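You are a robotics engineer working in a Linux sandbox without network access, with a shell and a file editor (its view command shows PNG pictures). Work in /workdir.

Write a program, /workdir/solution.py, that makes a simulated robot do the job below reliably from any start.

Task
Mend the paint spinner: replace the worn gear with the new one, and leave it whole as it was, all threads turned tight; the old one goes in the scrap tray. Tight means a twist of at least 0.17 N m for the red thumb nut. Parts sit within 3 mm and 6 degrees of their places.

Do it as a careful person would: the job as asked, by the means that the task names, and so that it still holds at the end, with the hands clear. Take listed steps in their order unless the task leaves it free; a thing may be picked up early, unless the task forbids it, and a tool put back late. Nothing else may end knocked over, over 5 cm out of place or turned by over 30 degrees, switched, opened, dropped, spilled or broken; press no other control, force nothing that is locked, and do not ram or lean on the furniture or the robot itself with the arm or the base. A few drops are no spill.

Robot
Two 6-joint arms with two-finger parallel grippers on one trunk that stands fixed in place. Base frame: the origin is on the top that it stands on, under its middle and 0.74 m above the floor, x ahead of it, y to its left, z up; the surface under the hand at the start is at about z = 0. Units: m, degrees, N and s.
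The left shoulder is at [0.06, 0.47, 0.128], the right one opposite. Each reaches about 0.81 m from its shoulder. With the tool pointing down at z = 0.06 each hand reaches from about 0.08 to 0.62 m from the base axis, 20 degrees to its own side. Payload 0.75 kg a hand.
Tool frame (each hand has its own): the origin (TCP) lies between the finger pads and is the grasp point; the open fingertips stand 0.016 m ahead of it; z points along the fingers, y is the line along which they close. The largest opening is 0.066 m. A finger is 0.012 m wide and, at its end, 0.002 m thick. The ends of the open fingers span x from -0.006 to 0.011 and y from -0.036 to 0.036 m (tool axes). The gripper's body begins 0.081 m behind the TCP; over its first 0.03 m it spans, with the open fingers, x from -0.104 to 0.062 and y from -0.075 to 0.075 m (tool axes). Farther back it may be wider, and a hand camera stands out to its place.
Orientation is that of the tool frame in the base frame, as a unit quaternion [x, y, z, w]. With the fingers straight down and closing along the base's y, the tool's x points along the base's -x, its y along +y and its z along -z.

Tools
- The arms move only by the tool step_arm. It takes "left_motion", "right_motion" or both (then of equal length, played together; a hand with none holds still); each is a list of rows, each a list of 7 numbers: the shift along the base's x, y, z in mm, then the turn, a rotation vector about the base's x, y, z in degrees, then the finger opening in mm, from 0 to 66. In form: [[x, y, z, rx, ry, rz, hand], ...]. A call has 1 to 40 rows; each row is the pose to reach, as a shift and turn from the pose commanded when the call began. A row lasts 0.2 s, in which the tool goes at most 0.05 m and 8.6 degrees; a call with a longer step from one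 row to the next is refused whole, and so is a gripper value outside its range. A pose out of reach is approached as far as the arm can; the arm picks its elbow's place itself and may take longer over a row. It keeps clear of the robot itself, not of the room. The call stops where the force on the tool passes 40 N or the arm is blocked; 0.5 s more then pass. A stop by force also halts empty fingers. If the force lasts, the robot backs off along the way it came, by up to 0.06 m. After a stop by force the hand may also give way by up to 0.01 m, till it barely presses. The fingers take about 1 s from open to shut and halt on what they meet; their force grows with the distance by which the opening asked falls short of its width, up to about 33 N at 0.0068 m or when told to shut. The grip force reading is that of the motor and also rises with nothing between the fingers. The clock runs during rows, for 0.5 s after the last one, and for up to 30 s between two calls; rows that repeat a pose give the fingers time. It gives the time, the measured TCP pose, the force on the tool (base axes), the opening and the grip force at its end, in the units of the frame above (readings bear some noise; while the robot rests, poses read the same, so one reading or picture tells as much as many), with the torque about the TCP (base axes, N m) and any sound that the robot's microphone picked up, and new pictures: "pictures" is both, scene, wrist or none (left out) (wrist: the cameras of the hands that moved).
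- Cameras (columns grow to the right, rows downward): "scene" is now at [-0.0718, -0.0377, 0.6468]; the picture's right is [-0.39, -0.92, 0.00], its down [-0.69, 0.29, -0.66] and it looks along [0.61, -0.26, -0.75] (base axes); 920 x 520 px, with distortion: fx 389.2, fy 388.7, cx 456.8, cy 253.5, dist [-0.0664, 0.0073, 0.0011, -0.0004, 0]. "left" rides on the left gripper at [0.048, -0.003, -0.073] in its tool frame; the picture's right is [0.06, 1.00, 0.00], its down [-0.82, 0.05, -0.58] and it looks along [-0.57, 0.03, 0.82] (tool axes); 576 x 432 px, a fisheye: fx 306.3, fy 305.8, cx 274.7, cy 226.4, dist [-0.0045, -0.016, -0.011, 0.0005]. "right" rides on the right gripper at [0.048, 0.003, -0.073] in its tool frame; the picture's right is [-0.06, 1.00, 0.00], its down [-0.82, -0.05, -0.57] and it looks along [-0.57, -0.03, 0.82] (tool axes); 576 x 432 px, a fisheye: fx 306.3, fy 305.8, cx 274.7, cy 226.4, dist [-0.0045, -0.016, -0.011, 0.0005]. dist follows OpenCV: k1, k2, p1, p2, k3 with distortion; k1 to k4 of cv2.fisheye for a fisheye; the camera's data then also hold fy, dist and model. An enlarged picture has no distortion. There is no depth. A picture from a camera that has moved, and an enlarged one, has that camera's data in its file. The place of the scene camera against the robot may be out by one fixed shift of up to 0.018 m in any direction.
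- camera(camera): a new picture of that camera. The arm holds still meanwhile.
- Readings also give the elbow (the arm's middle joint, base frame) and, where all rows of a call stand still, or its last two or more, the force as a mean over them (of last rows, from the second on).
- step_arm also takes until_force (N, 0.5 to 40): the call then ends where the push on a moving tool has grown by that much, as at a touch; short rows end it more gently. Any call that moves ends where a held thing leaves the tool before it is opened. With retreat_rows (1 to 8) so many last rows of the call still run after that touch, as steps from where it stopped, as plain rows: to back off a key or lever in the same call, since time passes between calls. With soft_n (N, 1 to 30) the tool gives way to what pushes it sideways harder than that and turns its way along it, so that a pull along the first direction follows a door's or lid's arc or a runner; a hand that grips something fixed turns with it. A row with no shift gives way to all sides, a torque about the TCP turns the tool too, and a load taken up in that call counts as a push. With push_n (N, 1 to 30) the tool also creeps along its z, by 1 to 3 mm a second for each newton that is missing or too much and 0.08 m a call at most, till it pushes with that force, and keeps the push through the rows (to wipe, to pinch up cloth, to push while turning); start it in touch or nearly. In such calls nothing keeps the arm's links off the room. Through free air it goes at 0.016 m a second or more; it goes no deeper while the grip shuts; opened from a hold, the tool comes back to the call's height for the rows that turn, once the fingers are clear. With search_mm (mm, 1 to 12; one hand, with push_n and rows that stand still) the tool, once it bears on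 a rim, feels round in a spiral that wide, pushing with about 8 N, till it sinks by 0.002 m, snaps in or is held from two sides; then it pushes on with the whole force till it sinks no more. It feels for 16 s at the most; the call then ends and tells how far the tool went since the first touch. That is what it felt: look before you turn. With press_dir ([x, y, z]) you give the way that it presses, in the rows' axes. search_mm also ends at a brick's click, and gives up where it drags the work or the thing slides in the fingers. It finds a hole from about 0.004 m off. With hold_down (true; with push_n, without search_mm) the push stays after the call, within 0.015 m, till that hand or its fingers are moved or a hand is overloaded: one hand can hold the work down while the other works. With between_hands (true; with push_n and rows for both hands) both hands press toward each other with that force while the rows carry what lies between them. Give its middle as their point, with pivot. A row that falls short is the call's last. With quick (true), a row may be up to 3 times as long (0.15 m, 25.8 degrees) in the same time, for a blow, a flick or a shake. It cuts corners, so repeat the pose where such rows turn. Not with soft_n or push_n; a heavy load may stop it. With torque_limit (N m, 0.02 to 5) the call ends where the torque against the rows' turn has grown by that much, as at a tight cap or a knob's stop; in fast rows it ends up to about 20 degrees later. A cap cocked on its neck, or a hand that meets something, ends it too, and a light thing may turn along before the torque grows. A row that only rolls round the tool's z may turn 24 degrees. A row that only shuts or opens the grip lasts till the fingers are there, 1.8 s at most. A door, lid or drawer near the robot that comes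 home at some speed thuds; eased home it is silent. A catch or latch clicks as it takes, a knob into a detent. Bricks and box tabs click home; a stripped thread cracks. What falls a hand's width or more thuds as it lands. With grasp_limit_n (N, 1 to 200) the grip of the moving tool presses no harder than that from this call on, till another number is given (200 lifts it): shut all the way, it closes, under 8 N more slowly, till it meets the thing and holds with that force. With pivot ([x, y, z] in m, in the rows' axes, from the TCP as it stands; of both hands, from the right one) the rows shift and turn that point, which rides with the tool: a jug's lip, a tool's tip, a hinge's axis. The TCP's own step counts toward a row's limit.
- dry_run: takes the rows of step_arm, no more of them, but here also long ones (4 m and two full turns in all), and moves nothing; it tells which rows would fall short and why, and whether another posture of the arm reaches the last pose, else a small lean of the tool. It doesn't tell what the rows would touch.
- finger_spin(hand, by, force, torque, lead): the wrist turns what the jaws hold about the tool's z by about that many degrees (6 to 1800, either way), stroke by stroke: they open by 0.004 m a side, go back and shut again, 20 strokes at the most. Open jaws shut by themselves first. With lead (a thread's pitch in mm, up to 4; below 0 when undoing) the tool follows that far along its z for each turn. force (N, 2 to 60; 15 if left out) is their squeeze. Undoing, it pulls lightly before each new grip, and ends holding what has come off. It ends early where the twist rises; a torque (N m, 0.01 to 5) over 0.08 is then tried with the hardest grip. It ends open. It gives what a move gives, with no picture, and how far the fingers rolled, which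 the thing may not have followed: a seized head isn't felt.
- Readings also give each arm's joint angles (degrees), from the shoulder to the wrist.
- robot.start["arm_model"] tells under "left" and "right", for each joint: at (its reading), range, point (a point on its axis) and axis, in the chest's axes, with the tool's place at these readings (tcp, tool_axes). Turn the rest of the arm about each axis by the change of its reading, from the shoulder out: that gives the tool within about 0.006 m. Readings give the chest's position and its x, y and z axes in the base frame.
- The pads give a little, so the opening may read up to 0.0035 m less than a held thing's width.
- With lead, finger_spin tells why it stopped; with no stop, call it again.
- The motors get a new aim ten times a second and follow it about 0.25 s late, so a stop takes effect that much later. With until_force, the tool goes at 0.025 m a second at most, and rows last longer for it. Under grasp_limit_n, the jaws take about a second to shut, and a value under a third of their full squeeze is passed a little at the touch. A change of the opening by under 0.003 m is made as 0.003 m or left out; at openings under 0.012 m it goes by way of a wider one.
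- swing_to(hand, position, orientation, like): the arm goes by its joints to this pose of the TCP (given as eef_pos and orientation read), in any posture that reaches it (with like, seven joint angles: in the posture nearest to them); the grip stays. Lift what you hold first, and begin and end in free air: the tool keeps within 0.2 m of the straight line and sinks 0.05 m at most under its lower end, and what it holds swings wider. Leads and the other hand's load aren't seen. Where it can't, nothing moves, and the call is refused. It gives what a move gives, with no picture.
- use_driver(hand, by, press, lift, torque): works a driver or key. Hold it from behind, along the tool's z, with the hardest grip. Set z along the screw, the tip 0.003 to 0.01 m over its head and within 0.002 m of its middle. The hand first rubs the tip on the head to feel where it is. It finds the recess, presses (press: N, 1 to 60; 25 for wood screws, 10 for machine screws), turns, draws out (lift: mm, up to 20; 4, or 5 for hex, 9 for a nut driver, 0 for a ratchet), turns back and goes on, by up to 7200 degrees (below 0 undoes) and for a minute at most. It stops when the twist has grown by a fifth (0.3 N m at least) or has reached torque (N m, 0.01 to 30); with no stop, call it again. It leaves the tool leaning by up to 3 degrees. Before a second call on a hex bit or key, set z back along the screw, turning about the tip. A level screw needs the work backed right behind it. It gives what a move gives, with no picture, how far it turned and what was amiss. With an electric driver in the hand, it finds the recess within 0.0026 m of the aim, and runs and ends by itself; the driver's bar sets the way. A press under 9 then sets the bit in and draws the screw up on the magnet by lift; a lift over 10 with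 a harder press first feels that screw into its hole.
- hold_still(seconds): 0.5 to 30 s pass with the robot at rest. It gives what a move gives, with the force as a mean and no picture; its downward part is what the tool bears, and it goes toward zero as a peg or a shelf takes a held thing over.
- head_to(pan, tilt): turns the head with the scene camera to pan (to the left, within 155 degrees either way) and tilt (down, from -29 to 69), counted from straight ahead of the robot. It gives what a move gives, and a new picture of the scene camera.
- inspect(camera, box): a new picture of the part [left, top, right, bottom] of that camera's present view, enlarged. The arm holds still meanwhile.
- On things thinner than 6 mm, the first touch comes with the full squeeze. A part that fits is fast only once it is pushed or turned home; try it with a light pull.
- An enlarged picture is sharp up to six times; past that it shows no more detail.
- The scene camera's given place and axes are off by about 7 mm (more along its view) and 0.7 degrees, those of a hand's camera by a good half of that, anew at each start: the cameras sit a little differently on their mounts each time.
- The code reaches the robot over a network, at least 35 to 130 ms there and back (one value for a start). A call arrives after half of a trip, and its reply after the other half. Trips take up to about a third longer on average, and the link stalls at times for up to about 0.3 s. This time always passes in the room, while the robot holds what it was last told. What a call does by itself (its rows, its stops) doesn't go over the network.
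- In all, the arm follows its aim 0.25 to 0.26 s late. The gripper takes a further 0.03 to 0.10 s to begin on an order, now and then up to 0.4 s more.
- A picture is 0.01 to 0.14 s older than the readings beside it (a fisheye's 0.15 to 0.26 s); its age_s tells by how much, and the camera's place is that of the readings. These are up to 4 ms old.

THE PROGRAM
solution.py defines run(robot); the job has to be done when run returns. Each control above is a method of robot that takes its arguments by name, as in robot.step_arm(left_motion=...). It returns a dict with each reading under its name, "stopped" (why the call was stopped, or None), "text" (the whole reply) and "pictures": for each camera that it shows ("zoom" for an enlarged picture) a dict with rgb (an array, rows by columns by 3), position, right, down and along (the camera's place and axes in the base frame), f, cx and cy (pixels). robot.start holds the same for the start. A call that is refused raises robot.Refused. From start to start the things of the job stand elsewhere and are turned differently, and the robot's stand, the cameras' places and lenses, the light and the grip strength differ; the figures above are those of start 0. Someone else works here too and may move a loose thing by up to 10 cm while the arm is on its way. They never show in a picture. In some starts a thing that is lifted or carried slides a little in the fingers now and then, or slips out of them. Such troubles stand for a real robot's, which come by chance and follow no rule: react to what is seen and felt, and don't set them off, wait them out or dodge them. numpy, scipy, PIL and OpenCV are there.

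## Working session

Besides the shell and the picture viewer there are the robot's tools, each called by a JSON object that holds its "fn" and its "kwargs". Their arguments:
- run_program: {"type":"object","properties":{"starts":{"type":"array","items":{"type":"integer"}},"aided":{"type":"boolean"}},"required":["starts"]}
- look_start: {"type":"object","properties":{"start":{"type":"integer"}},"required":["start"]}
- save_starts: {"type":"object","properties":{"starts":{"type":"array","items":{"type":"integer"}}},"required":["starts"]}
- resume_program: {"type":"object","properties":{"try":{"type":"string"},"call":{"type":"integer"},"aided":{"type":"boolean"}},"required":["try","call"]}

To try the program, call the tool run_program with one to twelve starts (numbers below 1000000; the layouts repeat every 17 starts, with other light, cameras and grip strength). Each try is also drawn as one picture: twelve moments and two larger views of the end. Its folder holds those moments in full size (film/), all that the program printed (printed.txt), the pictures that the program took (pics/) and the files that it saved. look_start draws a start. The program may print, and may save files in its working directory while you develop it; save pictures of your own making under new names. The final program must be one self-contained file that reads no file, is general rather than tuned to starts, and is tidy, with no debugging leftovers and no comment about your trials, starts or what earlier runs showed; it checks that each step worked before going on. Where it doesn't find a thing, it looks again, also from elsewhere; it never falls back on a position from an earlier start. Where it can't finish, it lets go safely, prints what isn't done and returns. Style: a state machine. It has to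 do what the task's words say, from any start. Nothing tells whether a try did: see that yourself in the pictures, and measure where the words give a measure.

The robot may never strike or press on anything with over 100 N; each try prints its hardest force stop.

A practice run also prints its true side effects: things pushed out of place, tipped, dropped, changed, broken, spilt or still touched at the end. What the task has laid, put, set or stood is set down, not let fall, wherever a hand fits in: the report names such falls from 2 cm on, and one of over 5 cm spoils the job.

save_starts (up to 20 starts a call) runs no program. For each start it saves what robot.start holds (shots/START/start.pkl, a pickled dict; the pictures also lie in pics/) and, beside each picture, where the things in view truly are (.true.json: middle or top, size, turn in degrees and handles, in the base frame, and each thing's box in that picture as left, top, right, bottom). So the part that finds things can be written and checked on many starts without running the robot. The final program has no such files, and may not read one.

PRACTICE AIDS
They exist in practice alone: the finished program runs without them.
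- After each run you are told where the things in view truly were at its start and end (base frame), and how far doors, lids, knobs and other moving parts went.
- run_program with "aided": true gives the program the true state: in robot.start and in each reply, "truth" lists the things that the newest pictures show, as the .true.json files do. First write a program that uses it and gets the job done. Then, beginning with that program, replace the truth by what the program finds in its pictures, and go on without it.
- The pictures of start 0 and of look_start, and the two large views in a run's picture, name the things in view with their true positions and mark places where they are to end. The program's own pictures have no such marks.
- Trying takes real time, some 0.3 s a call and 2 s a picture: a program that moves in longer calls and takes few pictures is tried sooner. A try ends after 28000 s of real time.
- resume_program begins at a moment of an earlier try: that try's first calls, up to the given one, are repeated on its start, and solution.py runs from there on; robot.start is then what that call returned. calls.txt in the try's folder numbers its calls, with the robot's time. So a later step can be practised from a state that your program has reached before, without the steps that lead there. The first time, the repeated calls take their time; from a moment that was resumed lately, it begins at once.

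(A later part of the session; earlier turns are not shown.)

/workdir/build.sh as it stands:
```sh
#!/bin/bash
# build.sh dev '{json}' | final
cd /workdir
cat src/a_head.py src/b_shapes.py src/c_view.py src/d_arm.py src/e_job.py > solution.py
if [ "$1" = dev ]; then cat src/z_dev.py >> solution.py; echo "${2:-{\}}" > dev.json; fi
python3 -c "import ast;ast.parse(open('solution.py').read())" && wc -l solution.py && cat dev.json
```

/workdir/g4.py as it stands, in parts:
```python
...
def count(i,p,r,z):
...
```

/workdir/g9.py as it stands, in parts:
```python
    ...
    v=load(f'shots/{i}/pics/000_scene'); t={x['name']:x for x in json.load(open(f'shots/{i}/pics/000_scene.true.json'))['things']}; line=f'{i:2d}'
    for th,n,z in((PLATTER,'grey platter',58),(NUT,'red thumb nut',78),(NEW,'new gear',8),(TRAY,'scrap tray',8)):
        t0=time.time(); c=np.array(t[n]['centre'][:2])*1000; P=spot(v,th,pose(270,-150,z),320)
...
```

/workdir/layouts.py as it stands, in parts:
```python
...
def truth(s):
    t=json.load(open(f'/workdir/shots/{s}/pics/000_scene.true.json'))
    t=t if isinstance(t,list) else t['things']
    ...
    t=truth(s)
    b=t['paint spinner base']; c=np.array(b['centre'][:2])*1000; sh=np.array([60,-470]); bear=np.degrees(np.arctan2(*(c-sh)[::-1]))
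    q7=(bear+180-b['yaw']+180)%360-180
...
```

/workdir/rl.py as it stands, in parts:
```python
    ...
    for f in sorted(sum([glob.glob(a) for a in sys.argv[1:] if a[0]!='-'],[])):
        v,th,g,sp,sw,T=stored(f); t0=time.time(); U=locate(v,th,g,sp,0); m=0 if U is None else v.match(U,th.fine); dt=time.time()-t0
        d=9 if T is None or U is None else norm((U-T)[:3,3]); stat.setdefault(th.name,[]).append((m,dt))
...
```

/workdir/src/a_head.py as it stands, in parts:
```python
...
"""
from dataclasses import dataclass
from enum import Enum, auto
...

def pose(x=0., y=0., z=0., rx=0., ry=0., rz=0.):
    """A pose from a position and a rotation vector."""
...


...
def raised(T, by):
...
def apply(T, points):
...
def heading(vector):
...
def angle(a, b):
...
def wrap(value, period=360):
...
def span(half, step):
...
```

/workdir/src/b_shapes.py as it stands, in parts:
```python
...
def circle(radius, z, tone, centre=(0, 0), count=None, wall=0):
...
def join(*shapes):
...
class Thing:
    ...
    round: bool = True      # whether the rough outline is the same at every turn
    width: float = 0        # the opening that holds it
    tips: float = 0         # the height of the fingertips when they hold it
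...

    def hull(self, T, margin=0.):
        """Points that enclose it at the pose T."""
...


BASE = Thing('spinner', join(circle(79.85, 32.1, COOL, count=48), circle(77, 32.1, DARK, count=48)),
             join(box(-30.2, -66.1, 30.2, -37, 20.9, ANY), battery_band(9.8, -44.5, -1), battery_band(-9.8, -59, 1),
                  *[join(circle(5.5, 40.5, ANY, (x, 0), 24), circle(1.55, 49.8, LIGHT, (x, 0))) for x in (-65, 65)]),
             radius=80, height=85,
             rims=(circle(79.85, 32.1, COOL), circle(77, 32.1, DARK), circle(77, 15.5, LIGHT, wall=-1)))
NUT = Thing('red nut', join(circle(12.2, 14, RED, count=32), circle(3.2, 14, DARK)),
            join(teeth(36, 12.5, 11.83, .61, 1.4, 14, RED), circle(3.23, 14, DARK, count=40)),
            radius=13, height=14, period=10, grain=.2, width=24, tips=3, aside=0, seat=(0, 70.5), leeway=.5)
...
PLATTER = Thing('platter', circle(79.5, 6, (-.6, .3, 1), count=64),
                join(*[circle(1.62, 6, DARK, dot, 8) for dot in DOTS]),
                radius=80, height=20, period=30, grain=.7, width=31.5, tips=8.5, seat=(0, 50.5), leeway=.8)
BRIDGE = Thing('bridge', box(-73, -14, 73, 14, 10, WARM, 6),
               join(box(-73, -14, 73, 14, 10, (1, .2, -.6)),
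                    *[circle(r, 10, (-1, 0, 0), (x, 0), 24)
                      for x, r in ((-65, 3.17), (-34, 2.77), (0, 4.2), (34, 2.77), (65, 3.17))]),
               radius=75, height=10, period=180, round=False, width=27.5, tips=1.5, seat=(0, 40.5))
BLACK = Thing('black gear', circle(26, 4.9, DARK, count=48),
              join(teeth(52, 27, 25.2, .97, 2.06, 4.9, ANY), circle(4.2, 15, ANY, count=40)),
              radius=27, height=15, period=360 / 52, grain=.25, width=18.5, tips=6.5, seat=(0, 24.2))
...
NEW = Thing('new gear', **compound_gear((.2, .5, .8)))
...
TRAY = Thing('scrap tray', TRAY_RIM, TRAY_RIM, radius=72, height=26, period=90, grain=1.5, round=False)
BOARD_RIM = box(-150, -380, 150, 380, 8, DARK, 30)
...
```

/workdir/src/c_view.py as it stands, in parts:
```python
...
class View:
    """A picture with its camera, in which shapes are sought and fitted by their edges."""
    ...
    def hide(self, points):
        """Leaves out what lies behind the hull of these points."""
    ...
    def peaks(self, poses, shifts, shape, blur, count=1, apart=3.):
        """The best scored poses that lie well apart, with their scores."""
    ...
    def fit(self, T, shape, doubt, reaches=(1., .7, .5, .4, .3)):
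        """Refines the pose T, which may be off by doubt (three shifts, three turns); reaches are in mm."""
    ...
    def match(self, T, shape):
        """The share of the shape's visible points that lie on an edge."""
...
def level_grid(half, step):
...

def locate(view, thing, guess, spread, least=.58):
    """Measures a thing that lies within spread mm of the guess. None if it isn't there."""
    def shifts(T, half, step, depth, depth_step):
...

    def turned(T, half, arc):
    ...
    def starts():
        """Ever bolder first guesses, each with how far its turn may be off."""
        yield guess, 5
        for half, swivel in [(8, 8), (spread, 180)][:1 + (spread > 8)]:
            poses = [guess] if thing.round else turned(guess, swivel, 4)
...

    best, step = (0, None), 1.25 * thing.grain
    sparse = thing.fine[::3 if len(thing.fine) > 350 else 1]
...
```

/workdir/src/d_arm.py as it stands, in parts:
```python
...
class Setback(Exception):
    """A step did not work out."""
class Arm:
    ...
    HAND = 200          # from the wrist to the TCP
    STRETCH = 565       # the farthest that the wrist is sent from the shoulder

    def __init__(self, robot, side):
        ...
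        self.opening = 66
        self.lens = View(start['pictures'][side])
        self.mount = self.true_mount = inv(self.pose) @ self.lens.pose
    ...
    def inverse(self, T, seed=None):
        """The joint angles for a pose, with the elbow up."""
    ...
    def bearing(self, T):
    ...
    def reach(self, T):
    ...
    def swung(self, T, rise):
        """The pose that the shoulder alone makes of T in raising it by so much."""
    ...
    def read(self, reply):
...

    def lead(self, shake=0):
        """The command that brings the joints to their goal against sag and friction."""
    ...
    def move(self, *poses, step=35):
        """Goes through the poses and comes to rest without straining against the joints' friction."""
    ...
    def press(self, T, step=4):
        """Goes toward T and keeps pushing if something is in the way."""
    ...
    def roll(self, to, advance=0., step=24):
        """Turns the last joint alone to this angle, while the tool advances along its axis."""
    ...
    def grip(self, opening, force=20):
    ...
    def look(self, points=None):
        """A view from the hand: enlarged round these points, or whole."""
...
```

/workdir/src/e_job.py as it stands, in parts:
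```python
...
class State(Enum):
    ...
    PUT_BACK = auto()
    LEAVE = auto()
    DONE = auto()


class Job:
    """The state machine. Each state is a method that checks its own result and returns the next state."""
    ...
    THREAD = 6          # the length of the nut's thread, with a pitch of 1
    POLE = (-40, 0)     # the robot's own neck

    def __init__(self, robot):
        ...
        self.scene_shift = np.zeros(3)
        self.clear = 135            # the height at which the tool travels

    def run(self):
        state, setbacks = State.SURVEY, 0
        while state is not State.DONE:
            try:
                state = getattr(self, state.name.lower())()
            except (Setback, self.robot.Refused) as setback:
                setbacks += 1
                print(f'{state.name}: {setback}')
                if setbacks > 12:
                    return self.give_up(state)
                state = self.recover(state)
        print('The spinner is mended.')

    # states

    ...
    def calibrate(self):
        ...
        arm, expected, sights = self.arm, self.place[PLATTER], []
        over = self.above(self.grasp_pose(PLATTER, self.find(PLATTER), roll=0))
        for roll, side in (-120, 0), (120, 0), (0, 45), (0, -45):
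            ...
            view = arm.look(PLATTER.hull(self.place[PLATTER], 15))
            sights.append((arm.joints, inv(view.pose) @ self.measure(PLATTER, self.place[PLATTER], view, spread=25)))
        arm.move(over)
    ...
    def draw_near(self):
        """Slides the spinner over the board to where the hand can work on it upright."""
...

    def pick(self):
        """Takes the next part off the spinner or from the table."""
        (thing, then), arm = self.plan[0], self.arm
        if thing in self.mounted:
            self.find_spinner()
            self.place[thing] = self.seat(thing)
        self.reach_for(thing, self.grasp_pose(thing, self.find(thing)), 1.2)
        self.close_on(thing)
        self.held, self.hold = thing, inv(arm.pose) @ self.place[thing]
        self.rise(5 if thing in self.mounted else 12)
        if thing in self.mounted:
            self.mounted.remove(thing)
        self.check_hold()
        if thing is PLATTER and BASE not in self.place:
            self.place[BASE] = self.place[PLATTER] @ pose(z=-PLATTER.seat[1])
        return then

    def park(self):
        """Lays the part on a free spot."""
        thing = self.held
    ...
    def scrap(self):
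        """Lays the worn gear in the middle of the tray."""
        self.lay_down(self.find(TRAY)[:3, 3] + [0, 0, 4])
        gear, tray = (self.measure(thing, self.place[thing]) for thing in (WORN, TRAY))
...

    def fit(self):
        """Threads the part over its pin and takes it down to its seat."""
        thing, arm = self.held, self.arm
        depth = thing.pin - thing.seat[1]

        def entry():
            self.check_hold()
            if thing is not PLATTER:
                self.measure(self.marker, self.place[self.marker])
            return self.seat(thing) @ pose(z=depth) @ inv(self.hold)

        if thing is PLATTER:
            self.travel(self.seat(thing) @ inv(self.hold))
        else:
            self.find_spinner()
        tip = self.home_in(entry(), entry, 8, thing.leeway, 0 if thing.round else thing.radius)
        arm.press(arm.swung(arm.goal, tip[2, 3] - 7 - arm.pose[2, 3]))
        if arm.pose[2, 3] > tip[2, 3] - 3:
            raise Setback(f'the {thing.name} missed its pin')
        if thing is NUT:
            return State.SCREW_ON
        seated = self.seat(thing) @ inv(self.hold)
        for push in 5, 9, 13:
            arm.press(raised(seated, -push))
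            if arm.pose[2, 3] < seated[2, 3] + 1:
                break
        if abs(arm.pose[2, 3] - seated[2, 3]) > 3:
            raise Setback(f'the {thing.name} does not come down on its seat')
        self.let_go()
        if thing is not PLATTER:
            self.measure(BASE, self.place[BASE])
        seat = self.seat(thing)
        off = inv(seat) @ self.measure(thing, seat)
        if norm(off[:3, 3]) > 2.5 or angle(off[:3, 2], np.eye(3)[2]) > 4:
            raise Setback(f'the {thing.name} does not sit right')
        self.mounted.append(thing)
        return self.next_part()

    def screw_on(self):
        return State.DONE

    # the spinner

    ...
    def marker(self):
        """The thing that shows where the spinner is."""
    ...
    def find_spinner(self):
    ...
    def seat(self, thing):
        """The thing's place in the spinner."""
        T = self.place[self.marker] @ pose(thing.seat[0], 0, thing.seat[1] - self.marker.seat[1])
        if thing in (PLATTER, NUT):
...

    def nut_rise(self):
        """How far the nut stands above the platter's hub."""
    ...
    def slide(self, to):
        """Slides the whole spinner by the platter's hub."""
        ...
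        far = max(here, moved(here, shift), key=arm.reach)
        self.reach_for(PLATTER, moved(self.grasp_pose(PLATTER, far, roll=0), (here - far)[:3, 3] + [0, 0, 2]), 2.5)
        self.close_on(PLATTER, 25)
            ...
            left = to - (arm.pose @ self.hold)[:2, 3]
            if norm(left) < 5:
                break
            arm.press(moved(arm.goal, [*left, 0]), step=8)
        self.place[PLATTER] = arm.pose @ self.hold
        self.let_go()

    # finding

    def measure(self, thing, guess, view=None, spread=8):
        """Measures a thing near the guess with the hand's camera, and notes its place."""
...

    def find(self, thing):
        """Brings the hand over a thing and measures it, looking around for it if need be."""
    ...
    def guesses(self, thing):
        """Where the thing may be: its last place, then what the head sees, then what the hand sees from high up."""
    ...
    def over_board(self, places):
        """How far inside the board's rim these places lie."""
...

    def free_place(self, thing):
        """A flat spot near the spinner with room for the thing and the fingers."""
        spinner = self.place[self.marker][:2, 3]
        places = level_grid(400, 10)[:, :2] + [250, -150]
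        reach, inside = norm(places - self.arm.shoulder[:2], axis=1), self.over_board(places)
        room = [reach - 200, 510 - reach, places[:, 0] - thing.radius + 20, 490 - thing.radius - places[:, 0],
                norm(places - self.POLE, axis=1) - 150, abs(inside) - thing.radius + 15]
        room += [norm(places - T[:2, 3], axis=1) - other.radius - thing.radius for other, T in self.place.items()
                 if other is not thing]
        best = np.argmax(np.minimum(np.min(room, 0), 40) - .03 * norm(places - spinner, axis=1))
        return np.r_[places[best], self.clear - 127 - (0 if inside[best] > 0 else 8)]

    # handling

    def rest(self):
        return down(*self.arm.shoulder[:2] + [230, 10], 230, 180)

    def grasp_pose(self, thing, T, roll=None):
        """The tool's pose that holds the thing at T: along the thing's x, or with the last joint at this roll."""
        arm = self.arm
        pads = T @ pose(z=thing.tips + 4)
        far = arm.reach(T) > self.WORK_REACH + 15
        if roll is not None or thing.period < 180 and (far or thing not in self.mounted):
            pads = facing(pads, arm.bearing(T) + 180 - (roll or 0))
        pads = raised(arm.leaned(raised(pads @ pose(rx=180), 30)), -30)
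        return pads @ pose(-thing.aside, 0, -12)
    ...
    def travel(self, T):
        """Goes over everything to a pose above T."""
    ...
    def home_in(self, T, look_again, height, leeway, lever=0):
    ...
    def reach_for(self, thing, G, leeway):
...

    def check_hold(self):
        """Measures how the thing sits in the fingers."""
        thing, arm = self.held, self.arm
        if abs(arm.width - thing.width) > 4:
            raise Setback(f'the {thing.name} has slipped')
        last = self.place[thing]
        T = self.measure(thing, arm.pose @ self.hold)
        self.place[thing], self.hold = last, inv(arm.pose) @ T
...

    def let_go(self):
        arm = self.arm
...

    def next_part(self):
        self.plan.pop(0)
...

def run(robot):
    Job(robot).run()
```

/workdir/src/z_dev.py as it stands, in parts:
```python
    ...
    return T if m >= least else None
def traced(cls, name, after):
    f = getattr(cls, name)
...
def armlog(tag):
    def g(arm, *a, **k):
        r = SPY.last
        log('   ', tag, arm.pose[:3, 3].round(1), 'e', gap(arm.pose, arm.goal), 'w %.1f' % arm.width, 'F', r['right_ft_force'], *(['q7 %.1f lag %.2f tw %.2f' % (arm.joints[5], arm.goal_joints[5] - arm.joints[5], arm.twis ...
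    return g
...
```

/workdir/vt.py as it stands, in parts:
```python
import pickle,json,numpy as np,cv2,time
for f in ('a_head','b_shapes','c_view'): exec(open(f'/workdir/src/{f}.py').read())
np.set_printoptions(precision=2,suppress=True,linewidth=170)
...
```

View /workdir/view/s.png

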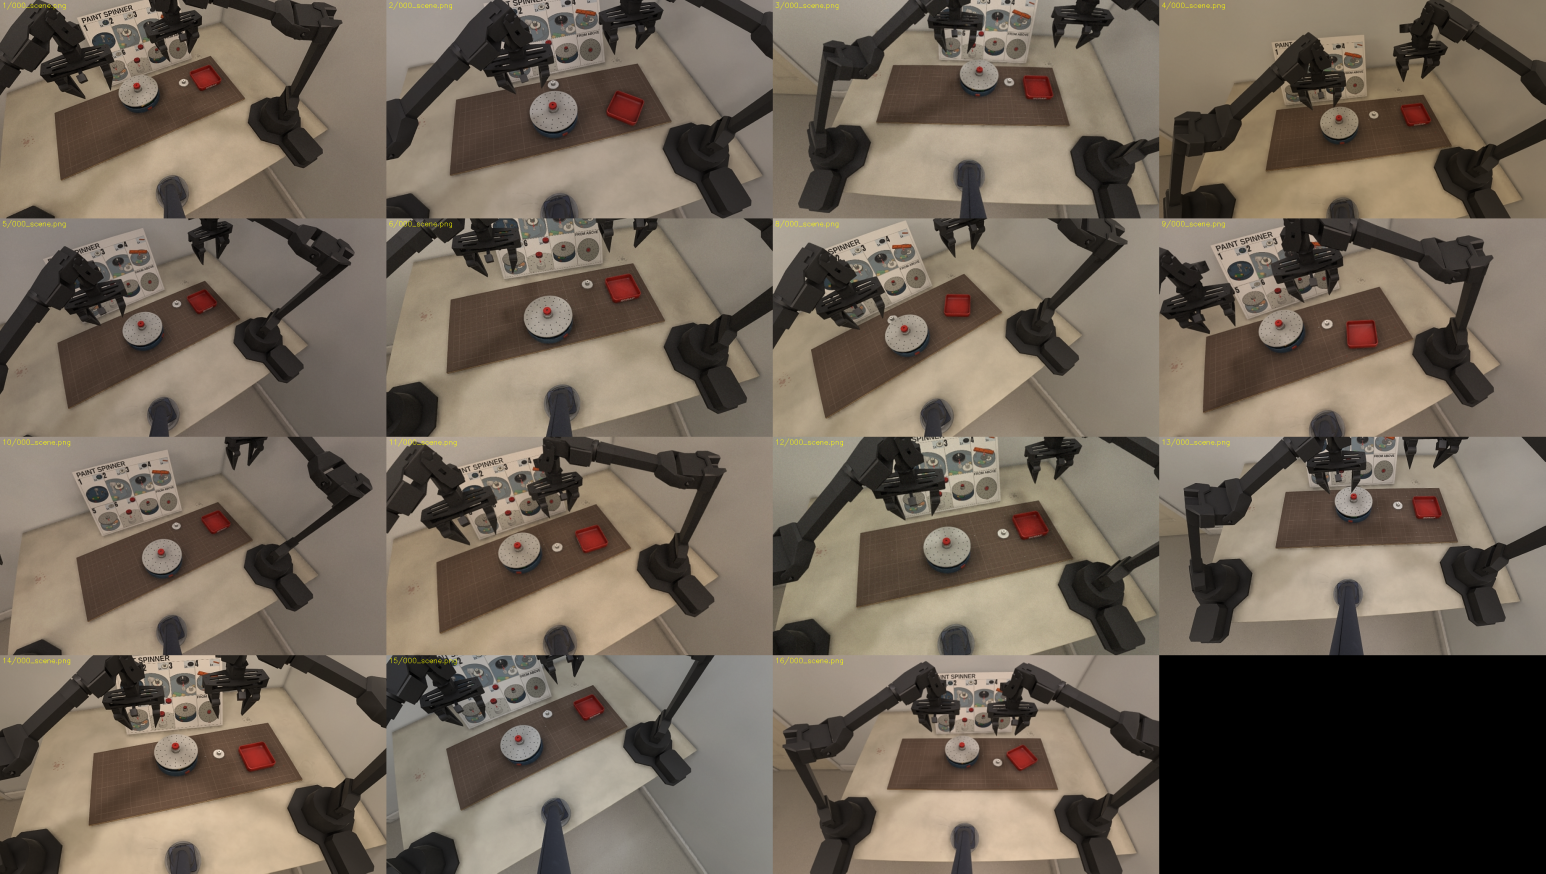

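```bash
cd /workdir && cp -r src src_018 && python3 - <<'E'
import re
def sub(f, a, b, n=1):
    s=open(f).read(); assert s.count(a)>=1, (f,a); open(f,'w').write(s.replace(a,b,n))
def between(f, a, b, new):
    s=open(f).read(); i=s.index(a); j=s.index(b,i); open(f,'w').write(s[:i]+new+s[j:])
V='src/c_view.py'; J='src/e_job.py'; A='src/d_arm.py'; Z='src/z_dev.py'
sub(V,'''def locate(view, thing, guess, spread, least=.58):
    """Measures a thing that lies within spread mm of the guess. None if it isn't there."""''','''def locate(view, thing, guesses, spread, least=.52):
    """Measures a thing that lies within spread mm of one of the guesses. None if it isn't there."""''')
between(V,"        yield guess, 5\n","    best, step =",'''        yield guesses[0], 5
        for (half, swivel), guess in product([(8, 8), (spread, 180)][:1 + (spread > 8)], guesses):
            poses = [guess] if thing.round else turned(guess, swivel, 4)
            places = shifts(guess, half, 1.5 if thing.round else 2.5, .7 * half, 5)
            for T, _ in view.peaks(poses, places, thing.rough, 1.5, 3):
                T = view.fit(T, thing.rough, [3, 3, 3] + [thing.radius / 40] * 3, (3, 2, 1.5))
                yield T, 180 if thing.round else 2

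''')
sub('src/a_head.py','from dataclasses import','from contextlib import suppress\nfrom dataclasses import')

sub(A,'''    def lead(self, shake=0):''','''    def wound(self):
        """The twist in N m that the last joint exerts beyond its friction, told by how far it trails its command."""
        lag = self.inverse(self.command, self.goal_joints)[5] + self.offset[5] - self.joints[5]
        return self.SPRING * lag - .08

    def lead(self, shake=0):''')
sub(A,"    STRETCH = 565 ","    SPRING = .11        # the last joint's stiffness, in N m a degree\n    STRETCH = 565 ")

sub(J,"    LEAVE = auto()\n","    LEAVE = auto()\n    RECOVER = auto()\n    GIVE_UP = auto()\n")
sub(J,"    POLE = (-40, 0) ","    TIGHT = .27         # the twist in N m that the nut is given\n    POLE = (-40, 0) ")
between(J,"        self.clear = 135","    # states",'''        self.clear = 135            # the height at which the tool travels
        self.failed = None          # the state of the last setback
        self.retried = False        # whether the held part has been tried twice in this grip

    def run(self):
        state, setbacks = State.SURVEY, 0
        while state is not State.DONE:
            try:
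                state = getattr(self, state.name.lower())()
            except (Setback, self.robot.Refused) as setback:
                print(f'{state.name}: {setback}')
                setbacks += 1
                self.failed = self.failed if state is State.RECOVER else state
                state = State.RECOVER if setbacks <= self.PATIENCE else State.GIVE_UP

''')
sub(J,"    POLE = (-40, 0) ","    PATIENCE = 14       # how many setbacks it puts up with\n    POLE = (-40, 0) ")
between(J,"    def pick(self):","    def park(self):",'''    def pick(self):
        """Takes the next part off the spinner or from the table."""
        (thing, then), arm = self.plan[0], self.arm
        if thing in self.mounted or thing is PLATTER:
            self.find_spinner()
        if thing in self.mounted:
            self.place[thing] = self.seat(thing)
        self.reach_for(thing, self.grasp_pose(thing, self.find(thing)), 1.2)
        self.close_on(thing)
        self.held, self.hold, self.retried = thing, inv(arm.pose) @ self.place[thing], False
        self.rise(5 if thing in self.mounted else 12)
        if thing is PLATTER and BASE not in self.place:
            self.place[BASE] = self.place[PLATTER] @ pose(z=-PLATTER.seat[1])
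        if thing in self.mounted:
            self.mounted.remove(thing)
        self.check_hold()
        return then

''')
between(J,"    def fit(self):","    # the spinner",'''    def fit(self):
        """Threads the part over its pin and takes it down to its seat."""
        thing, arm = self.held, self.arm
        loose = pose(z=self.THREAD * (thing is NUT))

        def entry():
            self.check_hold()
            if thing is not PLATTER:
                self.measure(self.marker, self.place[self.marker])
            return self.seat(thing) @ pose(z=thing.pin - thing.seat[1]) @ inv(self.hold)

        if thing is not PLATTER:
            self.find_spinner()
        self.travel(self.seat(thing) @ inv(self.hold))
        tip = entry()
        if angle(self.hold[:3, 2], -UP) > 10:
            return self.regrip()
        tip = self.home_in(tip, entry, 8, thing.leeway, 0 if thing.round else thing.radius)
        arm.press(arm.swung(arm.goal, tip[2, 3] - 7 - arm.pose[2, 3]))
        if arm.pose[2, 3] > tip[2, 3] - 3:
            raise Setback(f'the {thing.name} missed its pin')
        self.bed(self.seat(thing) @ loose)
        self.let_go()
        if thing is not PLATTER:
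            self.measure(self.marker, self.place[self.marker])
        seat = self.seat(thing) @ loose
        self.mounted.append(thing)
        off = inv(seat) @ self.measure(thing, seat)
        if norm(off[:3, 3]) > 2.5 or angle(off[:3, 2], UP) > 4:
            raise Setback(f'the {thing.name} does not sit right')
        return self.next_part()

    def screw_on(self):
        """Runs the nut down its thread in a light grip, which slips before the thread can suffer."""
        arm = self.arm
        self.find_spinner()
        self.reach_for(NUT, self.grasp_pose(NUT, self.find(NUT), roll=-self.STROKE), .8)
        rise = self.nut_rise()
        for _ in range(14):
            push = 3 * (rise > self.THREAD - 1)
            self.close_on(NUT, 8)
            arm.roll(self.STROKE, push + min(rise, self.STROKE / 180))
            stiff = arm.wound() > .06
            arm.grip(NUT.width + 10)
            arm.roll(-self.STROKE, -push)
            before, rise = rise, self.nut_rise()
            if rise < 1 and (stiff or rise > before - .3):
                return State.TIGHTEN
        raise Setback('the nut does not run down')

    def tighten(self):
        """Turns the nut on by a few degrees at a time until it withstands the full twist."""
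        arm = self.arm
        self.close_on(NUT, 30)
        while arm.wound() < self.TIGHT:
            if arm.goal_joints[5] > self.STROKE:
                raise Setback('the nut does not get tight')
            arm.roll(arm.goal_joints[5] + (self.TIGHT - arm.wound()) / arm.SPRING + .4)
        self.let_go()
        if self.nut_rise() > 1:
            raise Setback('the nut has stuck short of the platter')
        return State.PUT_BACK

    def put_back(self):
        """Slides the spinner back to where it stood."""
        if self.origin is None or norm(self.find_spinner()[:2, 3] - self.origin) < 15:
            return State.LEAVE
        self.slide(self.origin)
        return State.PUT_BACK

    def leave(self):
        self.rise()
        self.arm.move(self.rest())
        print('The spinner is mended.')
        return State.DONE

    def recover(self):
        """Gets the hand clear after a setback, and tells which state to go on with."""
        if self.held and self.arm.width > self.held.width - 4:
            self.rise(5)
            if self.failed is State.FIT and self.retried:
                return self.regrip()
            self.retried = True
            return self.plan[0][1]
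        self.held = None
        self.let_go()
        again = {State.PARK: State.PICK, State.SCRAP: State.PICK, State.FIT: State.PICK, State.TIGHTEN: State.SCREW_ON}
        return again.get(self.failed, self.failed)

    def give_up(self):
        """Sets down what the hand holds, gets clear and tells what is left to do."""
        with suppress(Setback, self.robot.Refused):
            if self.held and self.arm.width > self.held.width - 4:
                self.lay_down(self.free_place(self.held))
            self.let_go()
            self.arm.move(self.rest())
        left = [f'{then.name.lower()} the {thing.name}' for thing, then in self.plan]
        left += ['tighten the nut'] * (self.failed not in (State.PUT_BACK, State.LEAVE))
        left += ['put the spinner back'] * (self.origin is not None and self.failed is not State.LEAVE)
        print('Not done: ' + ', '.join(left or ['move the hand clear']) + '.')
        return State.DONE

''')
between(J,"        T = self.place[self.marker] @ pose(thing.seat[0]","    def nut_rise",'''        return self.place[self.marker] @ pose(thing.seat[0], 0, thing.seat[1] - self.marker.seat[1])

''')
sub(J,'''        self.place[PLATTER] = arm.pose @ self.hold
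        self.let_go()
''','''        self.place[PLATTER] = arm.pose @ self.hold
        self.let_go()
        if norm(to - self.place[PLATTER][:2, 3]) > 14:
            raise Setback('the spinner does not slide')
''')
sub(J,"            if norm(left) < 5:","            if norm(left) < 8:")
between(J,"    def measure(self","    def find(self",'''    def measure(self, thing, *guesses, view=None, spread=8):
        """Measures a thing near one of the guesses with the hand's camera, and notes its place."""
        view = view or self.arm.look(thing.hull(guesses[0], spread))
        if self.held not in (None, thing):
            view.hide(self.held.hull(self.arm.pose @ self.hold, 2))
        T = locate(view, thing, guesses, spread)
        if T is None:
            raise Setback(f'the {thing.name} is not where it should be')
        self.place[thing] = T
        return T

''')
sub(J,"self.measure(PLATTER, self.place[PLATTER], view, spread=25)","self.measure(PLATTER, self.place[PLATTER], view=view, spread=25)")
sub(J,'''        far = arm.reach(T) > self.WORK_REACH + 15
        if roll is not None or thing.period < 180 and (far or thing not in self.mounted):''','''        if thing in (PLATTER, NUT) or thing.period < 180 and thing not in self.mounted:''')
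sub(J,"arm.bearing(T) + 180 - (roll or 0))","arm.bearing(T) + 180 - roll)")
sub(J,"def grasp_pose(self, thing, T, roll=None):","def grasp_pose(self, thing, T, roll=0):")
sub(J,"self.grasp_pose(PLATTER, self.find(PLATTER), roll=0)","self.grasp_pose(PLATTER, self.find(PLATTER))")
sub(J,"self.grasp_pose(PLATTER, far, roll=0)","self.grasp_pose(PLATTER, far)")
sub(J,"                norm(places - self.POLE, axis=1) - 150, abs(inside) - thing.radius + 15]","                places[:, 1] - thing.radius + 590, norm(places - self.POLE, axis=1) - 150, abs(inside) - thing.radius + 15]")
between(J,"        last = self.place[thing]\n        T = self.measure(thing, arm.pose","    def let_go",'''        last, pads = self.place[thing], pose(2.5, 0, 12)
        tipped = [arm.pose @ pads @ pose(ry=pitch) @ inv(pads) @ self.hold for pitch in (0, 9, -9, 18, -18, 27, -27)]
        hold = inv(arm.pose) @ self.measure(thing, *tipped)
        turn = heading(hold[:3, 0])
        self.place[thing], self.hold = last, hold @ pose(rz=turn - wrap(turn, thing.period))

    def bed(self, seat):
        """Takes the held part down its pin, rocking it where teeth or posts hold it up."""
        thing, arm = self.held, self.arm
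        before, stalls = np.inf, 0
        while stalls < 6:
            height = (inv(seat) @ arm.pose @ self.hold)[2, 3]
            stalls = stalls + 1 if height > before - 1.5 else 0
            if height < (2.5 if stalls else .5):
                return
            rock = np.degrees(2 / thing.radius) * (-1) ** stalls * (stalls > 0)
            arm.press(seat @ pose(z=max(height - 10, -5), rz=rock) @ inv(self.hold))
            before = min(before, height)
        raise Setback(f'the {thing.name} does not come down on its seat')

    def lay_down(self, point):
        """Carries the held thing to this point and lowers it until it is borne."""
        thing, arm = self.held, self.arm
        spot_pose = pose(*point, rz=heading((arm.pose @ self.hold)[:3, 0]))
        self.travel(spot_pose @ inv(self.hold))
        with suppress(Setback):
            self.check_hold()
        self.feel_hold()
        T = spot_pose @ inv(self.hold)
        arm.move(raised(T, 9))
        for height in range(5, -22, -3):
            before = arm.pose[2, 3]
            arm.press(raised(T, height))
            if before - arm.pose[2, 3] < 1.3 and arm.pose[2, 3] - arm.goal[2, 3] > 3.5:
                return self.let_go()
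        raise Setback(f'nothing bears the {thing.name}')

''')
sub(J,'''    def check_hold(self):
        """Measures how the thing sits in the fingers."""
        thing, arm = self.held, self.arm
        if abs(arm.width - thing.width) > 4:
            raise Setback(f'the {thing.name} has slipped')
''','''    def feel_hold(self):
        if self.arm.width < self.held.width - 4:
            raise Setback(f'the {self.held.name} has slipped out')

    def check_hold(self):
        """Measures how the thing sits in the fingers; it may have tipped about the line between them."""
        thing, arm = self.held, self.arm
        self.feel_hold()
''')
between(J,"    def next_part(self):","def run(robot):",'''    def regrip(self):
        """Has the held part laid down and taken afresh."""
        self.plan.insert(0, (self.held, State.PARK))
        return State.PARK

    def next_part(self):
        self.plan.pop(0)
        return State.PICK if self.plan else State.SCREW_ON


''')
sub('src/a_head.py','''def pose(x=0.''','''UP = np.array([0., 0., 1.])


def pose(x=0.''')
between(Z,"def locate(view","def traced",'''def locate(view, thing, guesses, spread, least=.52):
    t = time.process_time(); T = _locate(view, thing, guesses, spread, 0); guess = guesses[0]
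    m = 0 if T is None else view.match(T, thing.fine)
    log('  see', thing.name, 'm %.2f' % m, desc(T), 'd', None if T is None else (T - guess)[:3, 3].round(1), '%.1fs' % (time.process_time() - t))
    tag = f'v{SPY.n:04d}_{thing.name.split()[0]}'
    cv2.imwrite(tag + '.png', view.rgb[..., ::-1])
    pickle.dump(({k: v for k, v in view.__dict__.items() if k not in ('log', 'rgb', 'hidden')}, np.packbits(view.hidden), thing.name, guess, spread, guesses, T), open(tag + '.pkl', 'wb'))
    return T if m >= least else None
''')
sub(Z,"'q7 %.1f lag %.2f tw %.2f' % (arm.joints[5], arm.goal_joints[5] - arm.joints[5], arm.twist)","'q7 %.1f wound %.3f tw %.2f' % (arm.joints[5], arm.wound(), arm.twist)")
sub(Z,"def run(robot):\n    global SPY\n","def run(robot):\n    global SPY\n    for k, v in CFG.get('const', {}).items(): setattr(Job, k, v)\n")
sub('rl.py',"U=locate(v,th,g,sp,0)","U=locate(v,th,sw if isinstance(sw,(list,tuple)) else [g],sp,0)")
E
./build.sh dev '{"const":{"PATIENCE":4}}' && time python3 rl.py 'runs/018_start0/v0[01]*.pkl' 'runs/018_start0/v02[01]*.pkl' -q
```

```text
1158 solution.py
{"const":{"PATIENCE":4}}
platter 23 [0.97 0.99 1.   1.  ] t [0.15 0.52]
red nut 14 [0.86 0.9  0.95 0.98] t [0.28 0.3 ]
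spinner 4 [0.7  0.71 0.75 0.77] t [0.24 2.63]
bridge 6 [0.74 0.76 0.82 0.92] t [0.32 0.33]
black gear 6 [0.74 0.74 0.76 0.93] t [0.37 0.39]
worn gear 5 [0.72 0.75 0.85 0.92] t [0.33 0.34]
scrap tray 2 [0.86 0.86 0.87 0.88] t [0.09 0.12]
new gear 4 [0.82 0.85 0.96 1.  ] t [0.31 0.33]
real	0m19.967s
user	0m18.635s
sys	0m1.024s
```

```bash
cd /workdir && cat > p1.py <<'E'
from vt import *
for f in ('d_arm','e_job'): exec(open(f'/workdir/src/{f}.py').read())
import types
ims=[]
for s in range(17):
    t=json.load(open(f'/workdir/shots/{s}/pics/000_scene.true.json')); t=t if isinstance(t,list) else t['things']; t={x['name']:x for x in t}
    st=pickle.load(open(f'shots/{s}/start.pkl','rb'))
    job=Job(types.SimpleNamespace(start=st))
    P=lambda n,z:pose(*(np.array(t[n]['centre'][:2])*1000),z,rz=t[n]['yaw'])
    if 'brown work board' in t: job.board=P('brown work board',0)@pose(rz=90)
    else:
        v=View(st['pictures']['scene']); (job.board,sc),=v.peaks([pose(340,-70,rz=a) for a in span(8,1)],level_grid(140,4),BOARD_RIM,3)
    job.place={PLATTER:P('grey platter',58),NEW:P('new gear',8),TRAY:P('scrap tray',8)}
    job.find_spinner=lambda:job.place[PLATTER]
    def slide(to): job.place[PLATTER]=pose(*to,58)
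    job.slide=slide; o=job.place[PLATTER]
    n=0
    while job.draw_near() is State.DRAW_NEAR and n<3: n+=1
    job.place[BASE]=job.place[PLATTER]
    for th in (NUT,PLATTER,BRIDGE,BLACK):
        job.place[th]=pose(*job.free_place(th),rz=t['paint spinner base']['yaw'])
        if th is PLATTER: job.mounted.remove(th)
    im=np.full((420,300,3),255,np.uint8); uv=lambda p:(int(100-p[1]*.3),int(230-p[0]*.3))
    cv2.polylines(im,[np.array([uv(p) for p in apply(job.board,[(-150,-380,0),(150,-380,0),(150,380,0),(-150,380,0)])])],True,(40,80,120))
    cv2.circle(im,uv(o[:2,3]),24,(200,200,200)); cv2.circle(im,uv(job.arm.shoulder),30,(0,0,0),-1); cv2.circle(im,uv(job.POLE),14,(0,0,0),-1)
    for th,T in job.place.items():
        cv2.polylines(im,[cv2.convexHull(np.array([uv(p) for p in th.hull(T)]))],True,{BASE:(200,0,0),TRAY:(0,0,255),NUT:(0,0,255),BRIDGE:(0,140,255),NEW:(0,160,0)}.get(th,(60,60,60)),2)
    L=list(job.place.items()); g=min(norm((A-B)[:2,3])-a.radius-b.radius for i,(a,A) in enumerate(L) for b,B in L[:i])
    cv2.putText(im,f'{s} n{n} gap {g:.0f} r{job.arm.reach(job.place[BASE]):.0f}',(5,20),0,.55,(0,0,0)); ims.append(im[:270])
tile(ims,6,k=.85)
E
python3 p1.py
```

```text
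(no output)
```

View /workdir/view/s.png

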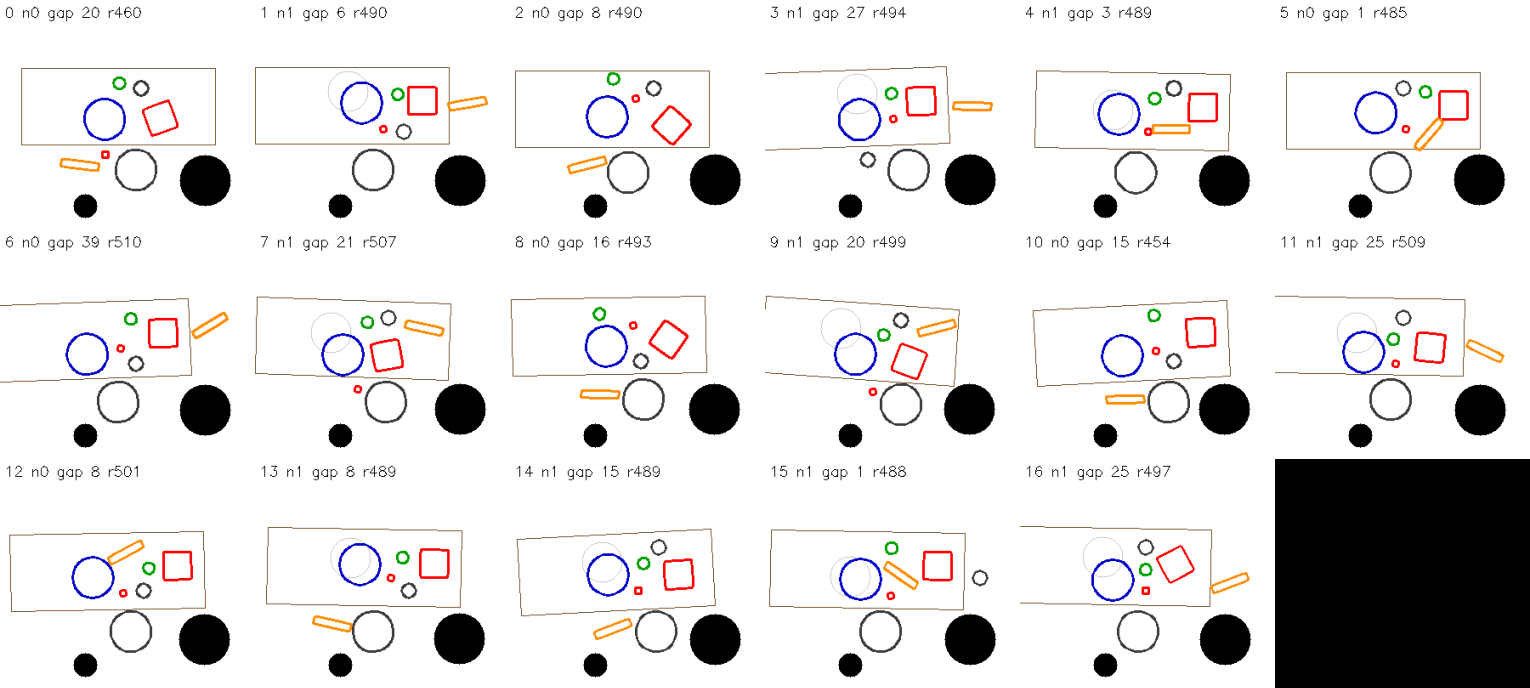

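```bash
cd /workdir && cat > ed.py <<'E'
def sub(f, a, b, n=1):
    s=open(f).read(); assert s.count(a)>=1, (f,a); open(f,'w').write(s.replace(a,b,n))
def between(f, a, b, new):
    s=open(f).read(); i=s.index(a); j=s.index(b,i); open(f,'w').write(s[:i]+new+s[j:])
H='src/a_head.py'; S='src/b_shapes.py'; V='src/c_view.py'; J='src/e_job.py'; A='src/d_arm.py'; Z='src/z_dev.py'
E
python3 - <<'E'
from ed import *
sub(S,"    width: float = 0 ","    stretch: float = 0      # half the length of its straight middle, if it is oblong\n    width: float = 0 ")
sub(S,"radius=75, height=10, period=180, round=False, width=27.5","radius=75, height=10, period=180, round=False, stretch=50, width=27.5")
sub(S,'''    def hull(self, T, margin=0.):''','''    def discs(self, T):
        """The middles and radii of discs that cover its ground at the pose T, with that of fingers round it."""
        return [(apply(T, (x, 0, 0))[:2], max(25, self.radius - self.stretch)) for x in {-self.stretch, 0, self.stretch}]

    def hull(self, T, margin=0.):''')
between(J,"    def free_place(self","    # handling",'''    def free_place(self, thing):
        """A flat spot near the spinner with room for the thing, and none that a big part will need."""
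        places, shoulder = level_grid(400, 10)[:, :2] + [250, -150], self.arm.shoulder[:2]
        on_board = self.over_board(places) > 0
        detour = norm(places - self.place[self.marker][:2, 3], axis=1)
        taken = [disc for other, T in self.place.items() if other is not thing for disc in other.discs(T)]
        taken += [(self.POLE, 70), (shoulder, 110)]

        def merit(part, yaw):
            room = [norm(places - shoulder, axis=1) - 190, 520 - norm(places - shoulder, axis=1)]
            for offset, radius in part.discs(pose(rz=yaw)):
                at = places + offset
                room += [np.where(on_board, 35 + self.over_board(at), 15 - self.over_board(at)) - radius,
                         at[:, 0] + 70 - radius, 500 - at[:, 0] - radius, at[:, 1] + 590 - radius]
                room += [norm(at - middle, axis=1) - size - radius for middle, size in taken]
            return np.minimum(np.min(room, 0), 40) - .03 * detour

        for part in [big for big in (PLATTER, BRIDGE) if big in self.mounted] + [thing]:
            yaw = max(-90, 180, key=lambda turn: merit(part, turn).max())
            best = merit(part, yaw).argmax()
            T = pose(*places[best], self.clear - 127 - 8 * (not on_board[best]), rz=yaw)
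            taken += part.discs(T)
        return T

''')
sub(J,'''    def lay_down(self, point):
        """Carries the held thing to this point and lowers it until it is borne."""
        thing, arm = self.held, self.arm
        spot_pose = pose(*point, rz=heading((arm.pose @ self.hold)[:3, 0]))
        self.travel(spot_pose @ inv(self.hold))''','''    def lay_down(self, place):
        """Carries the held thing to this place and lowers it until it is borne."""
        thing, arm = self.held, self.arm
        self.travel(place @ inv(self.hold))''')
sub(J,"T = spot_pose @ inv(self.hold)","T = place @ inv(self.hold)")
sub(J,"        self.lay_down(self.find(TRAY)[:3, 3] + [0, 0, 4])","        tray = self.find(TRAY)\n        self.lay_down(pose(*tray[:3, 3] + 4 * UP, rz=self.arm.bearing(tray) + 180))")
sub('p1.py','''        job.place[th]=pose(*job.free_place(th),rz=t['paint spinner base']['yaw'])
        if th is PLATTER: job.mounted.remove(th)''','''        job.mounted.remove(th); job.place[th]=job.free_place(th)''')
sub('p1.py',"g=min(norm((A-B)[:2,3])-a.radius-b.radius for i,(a,A) in enumerate(L) for b,B in L[:i])","g=min(norm(p-q)-r-w for i,(a,A) in enumerate(L) for b,B in L[:i] if a not in (BASE,NEW,TRAY) or b not in (BASE,NEW,TRAY) for p,r in a.discs(A) for q,w in b.discs(B))")
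E
python3 p1.py
```

```text
(no output)
```

View /workdir/view/s.png

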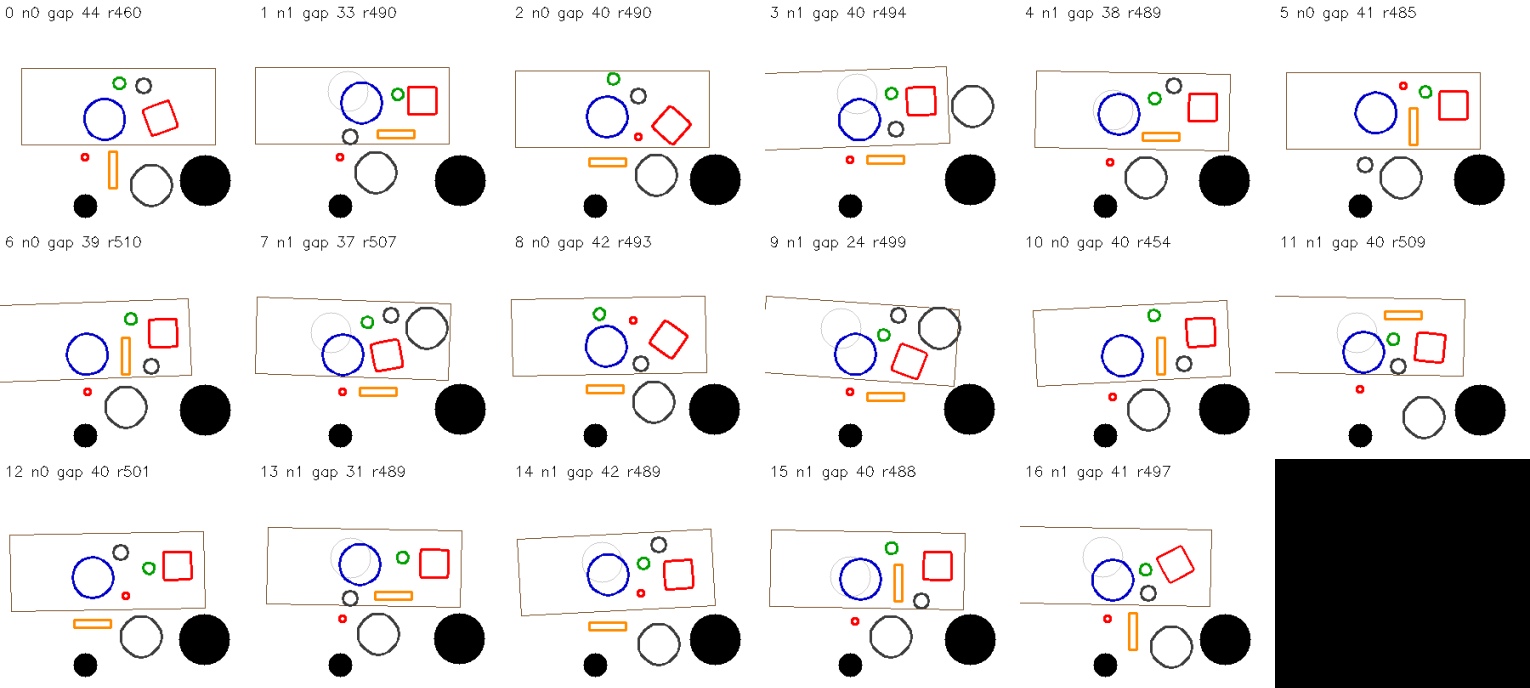

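```bash
cd /workdir && ./build.sh dev '{"const":{"PATIENCE":4}}' && (python3 -m pyflakes solution.py 2>&1 | head; python3 -c "import pylint" 2>&1 | tail -1)
```

```text
1175 solution.py
{"const":{"PATIENCE":4}}
python3.13: No module named pyflakes
ModuleNotFoundError: No module named 'pylint'
```

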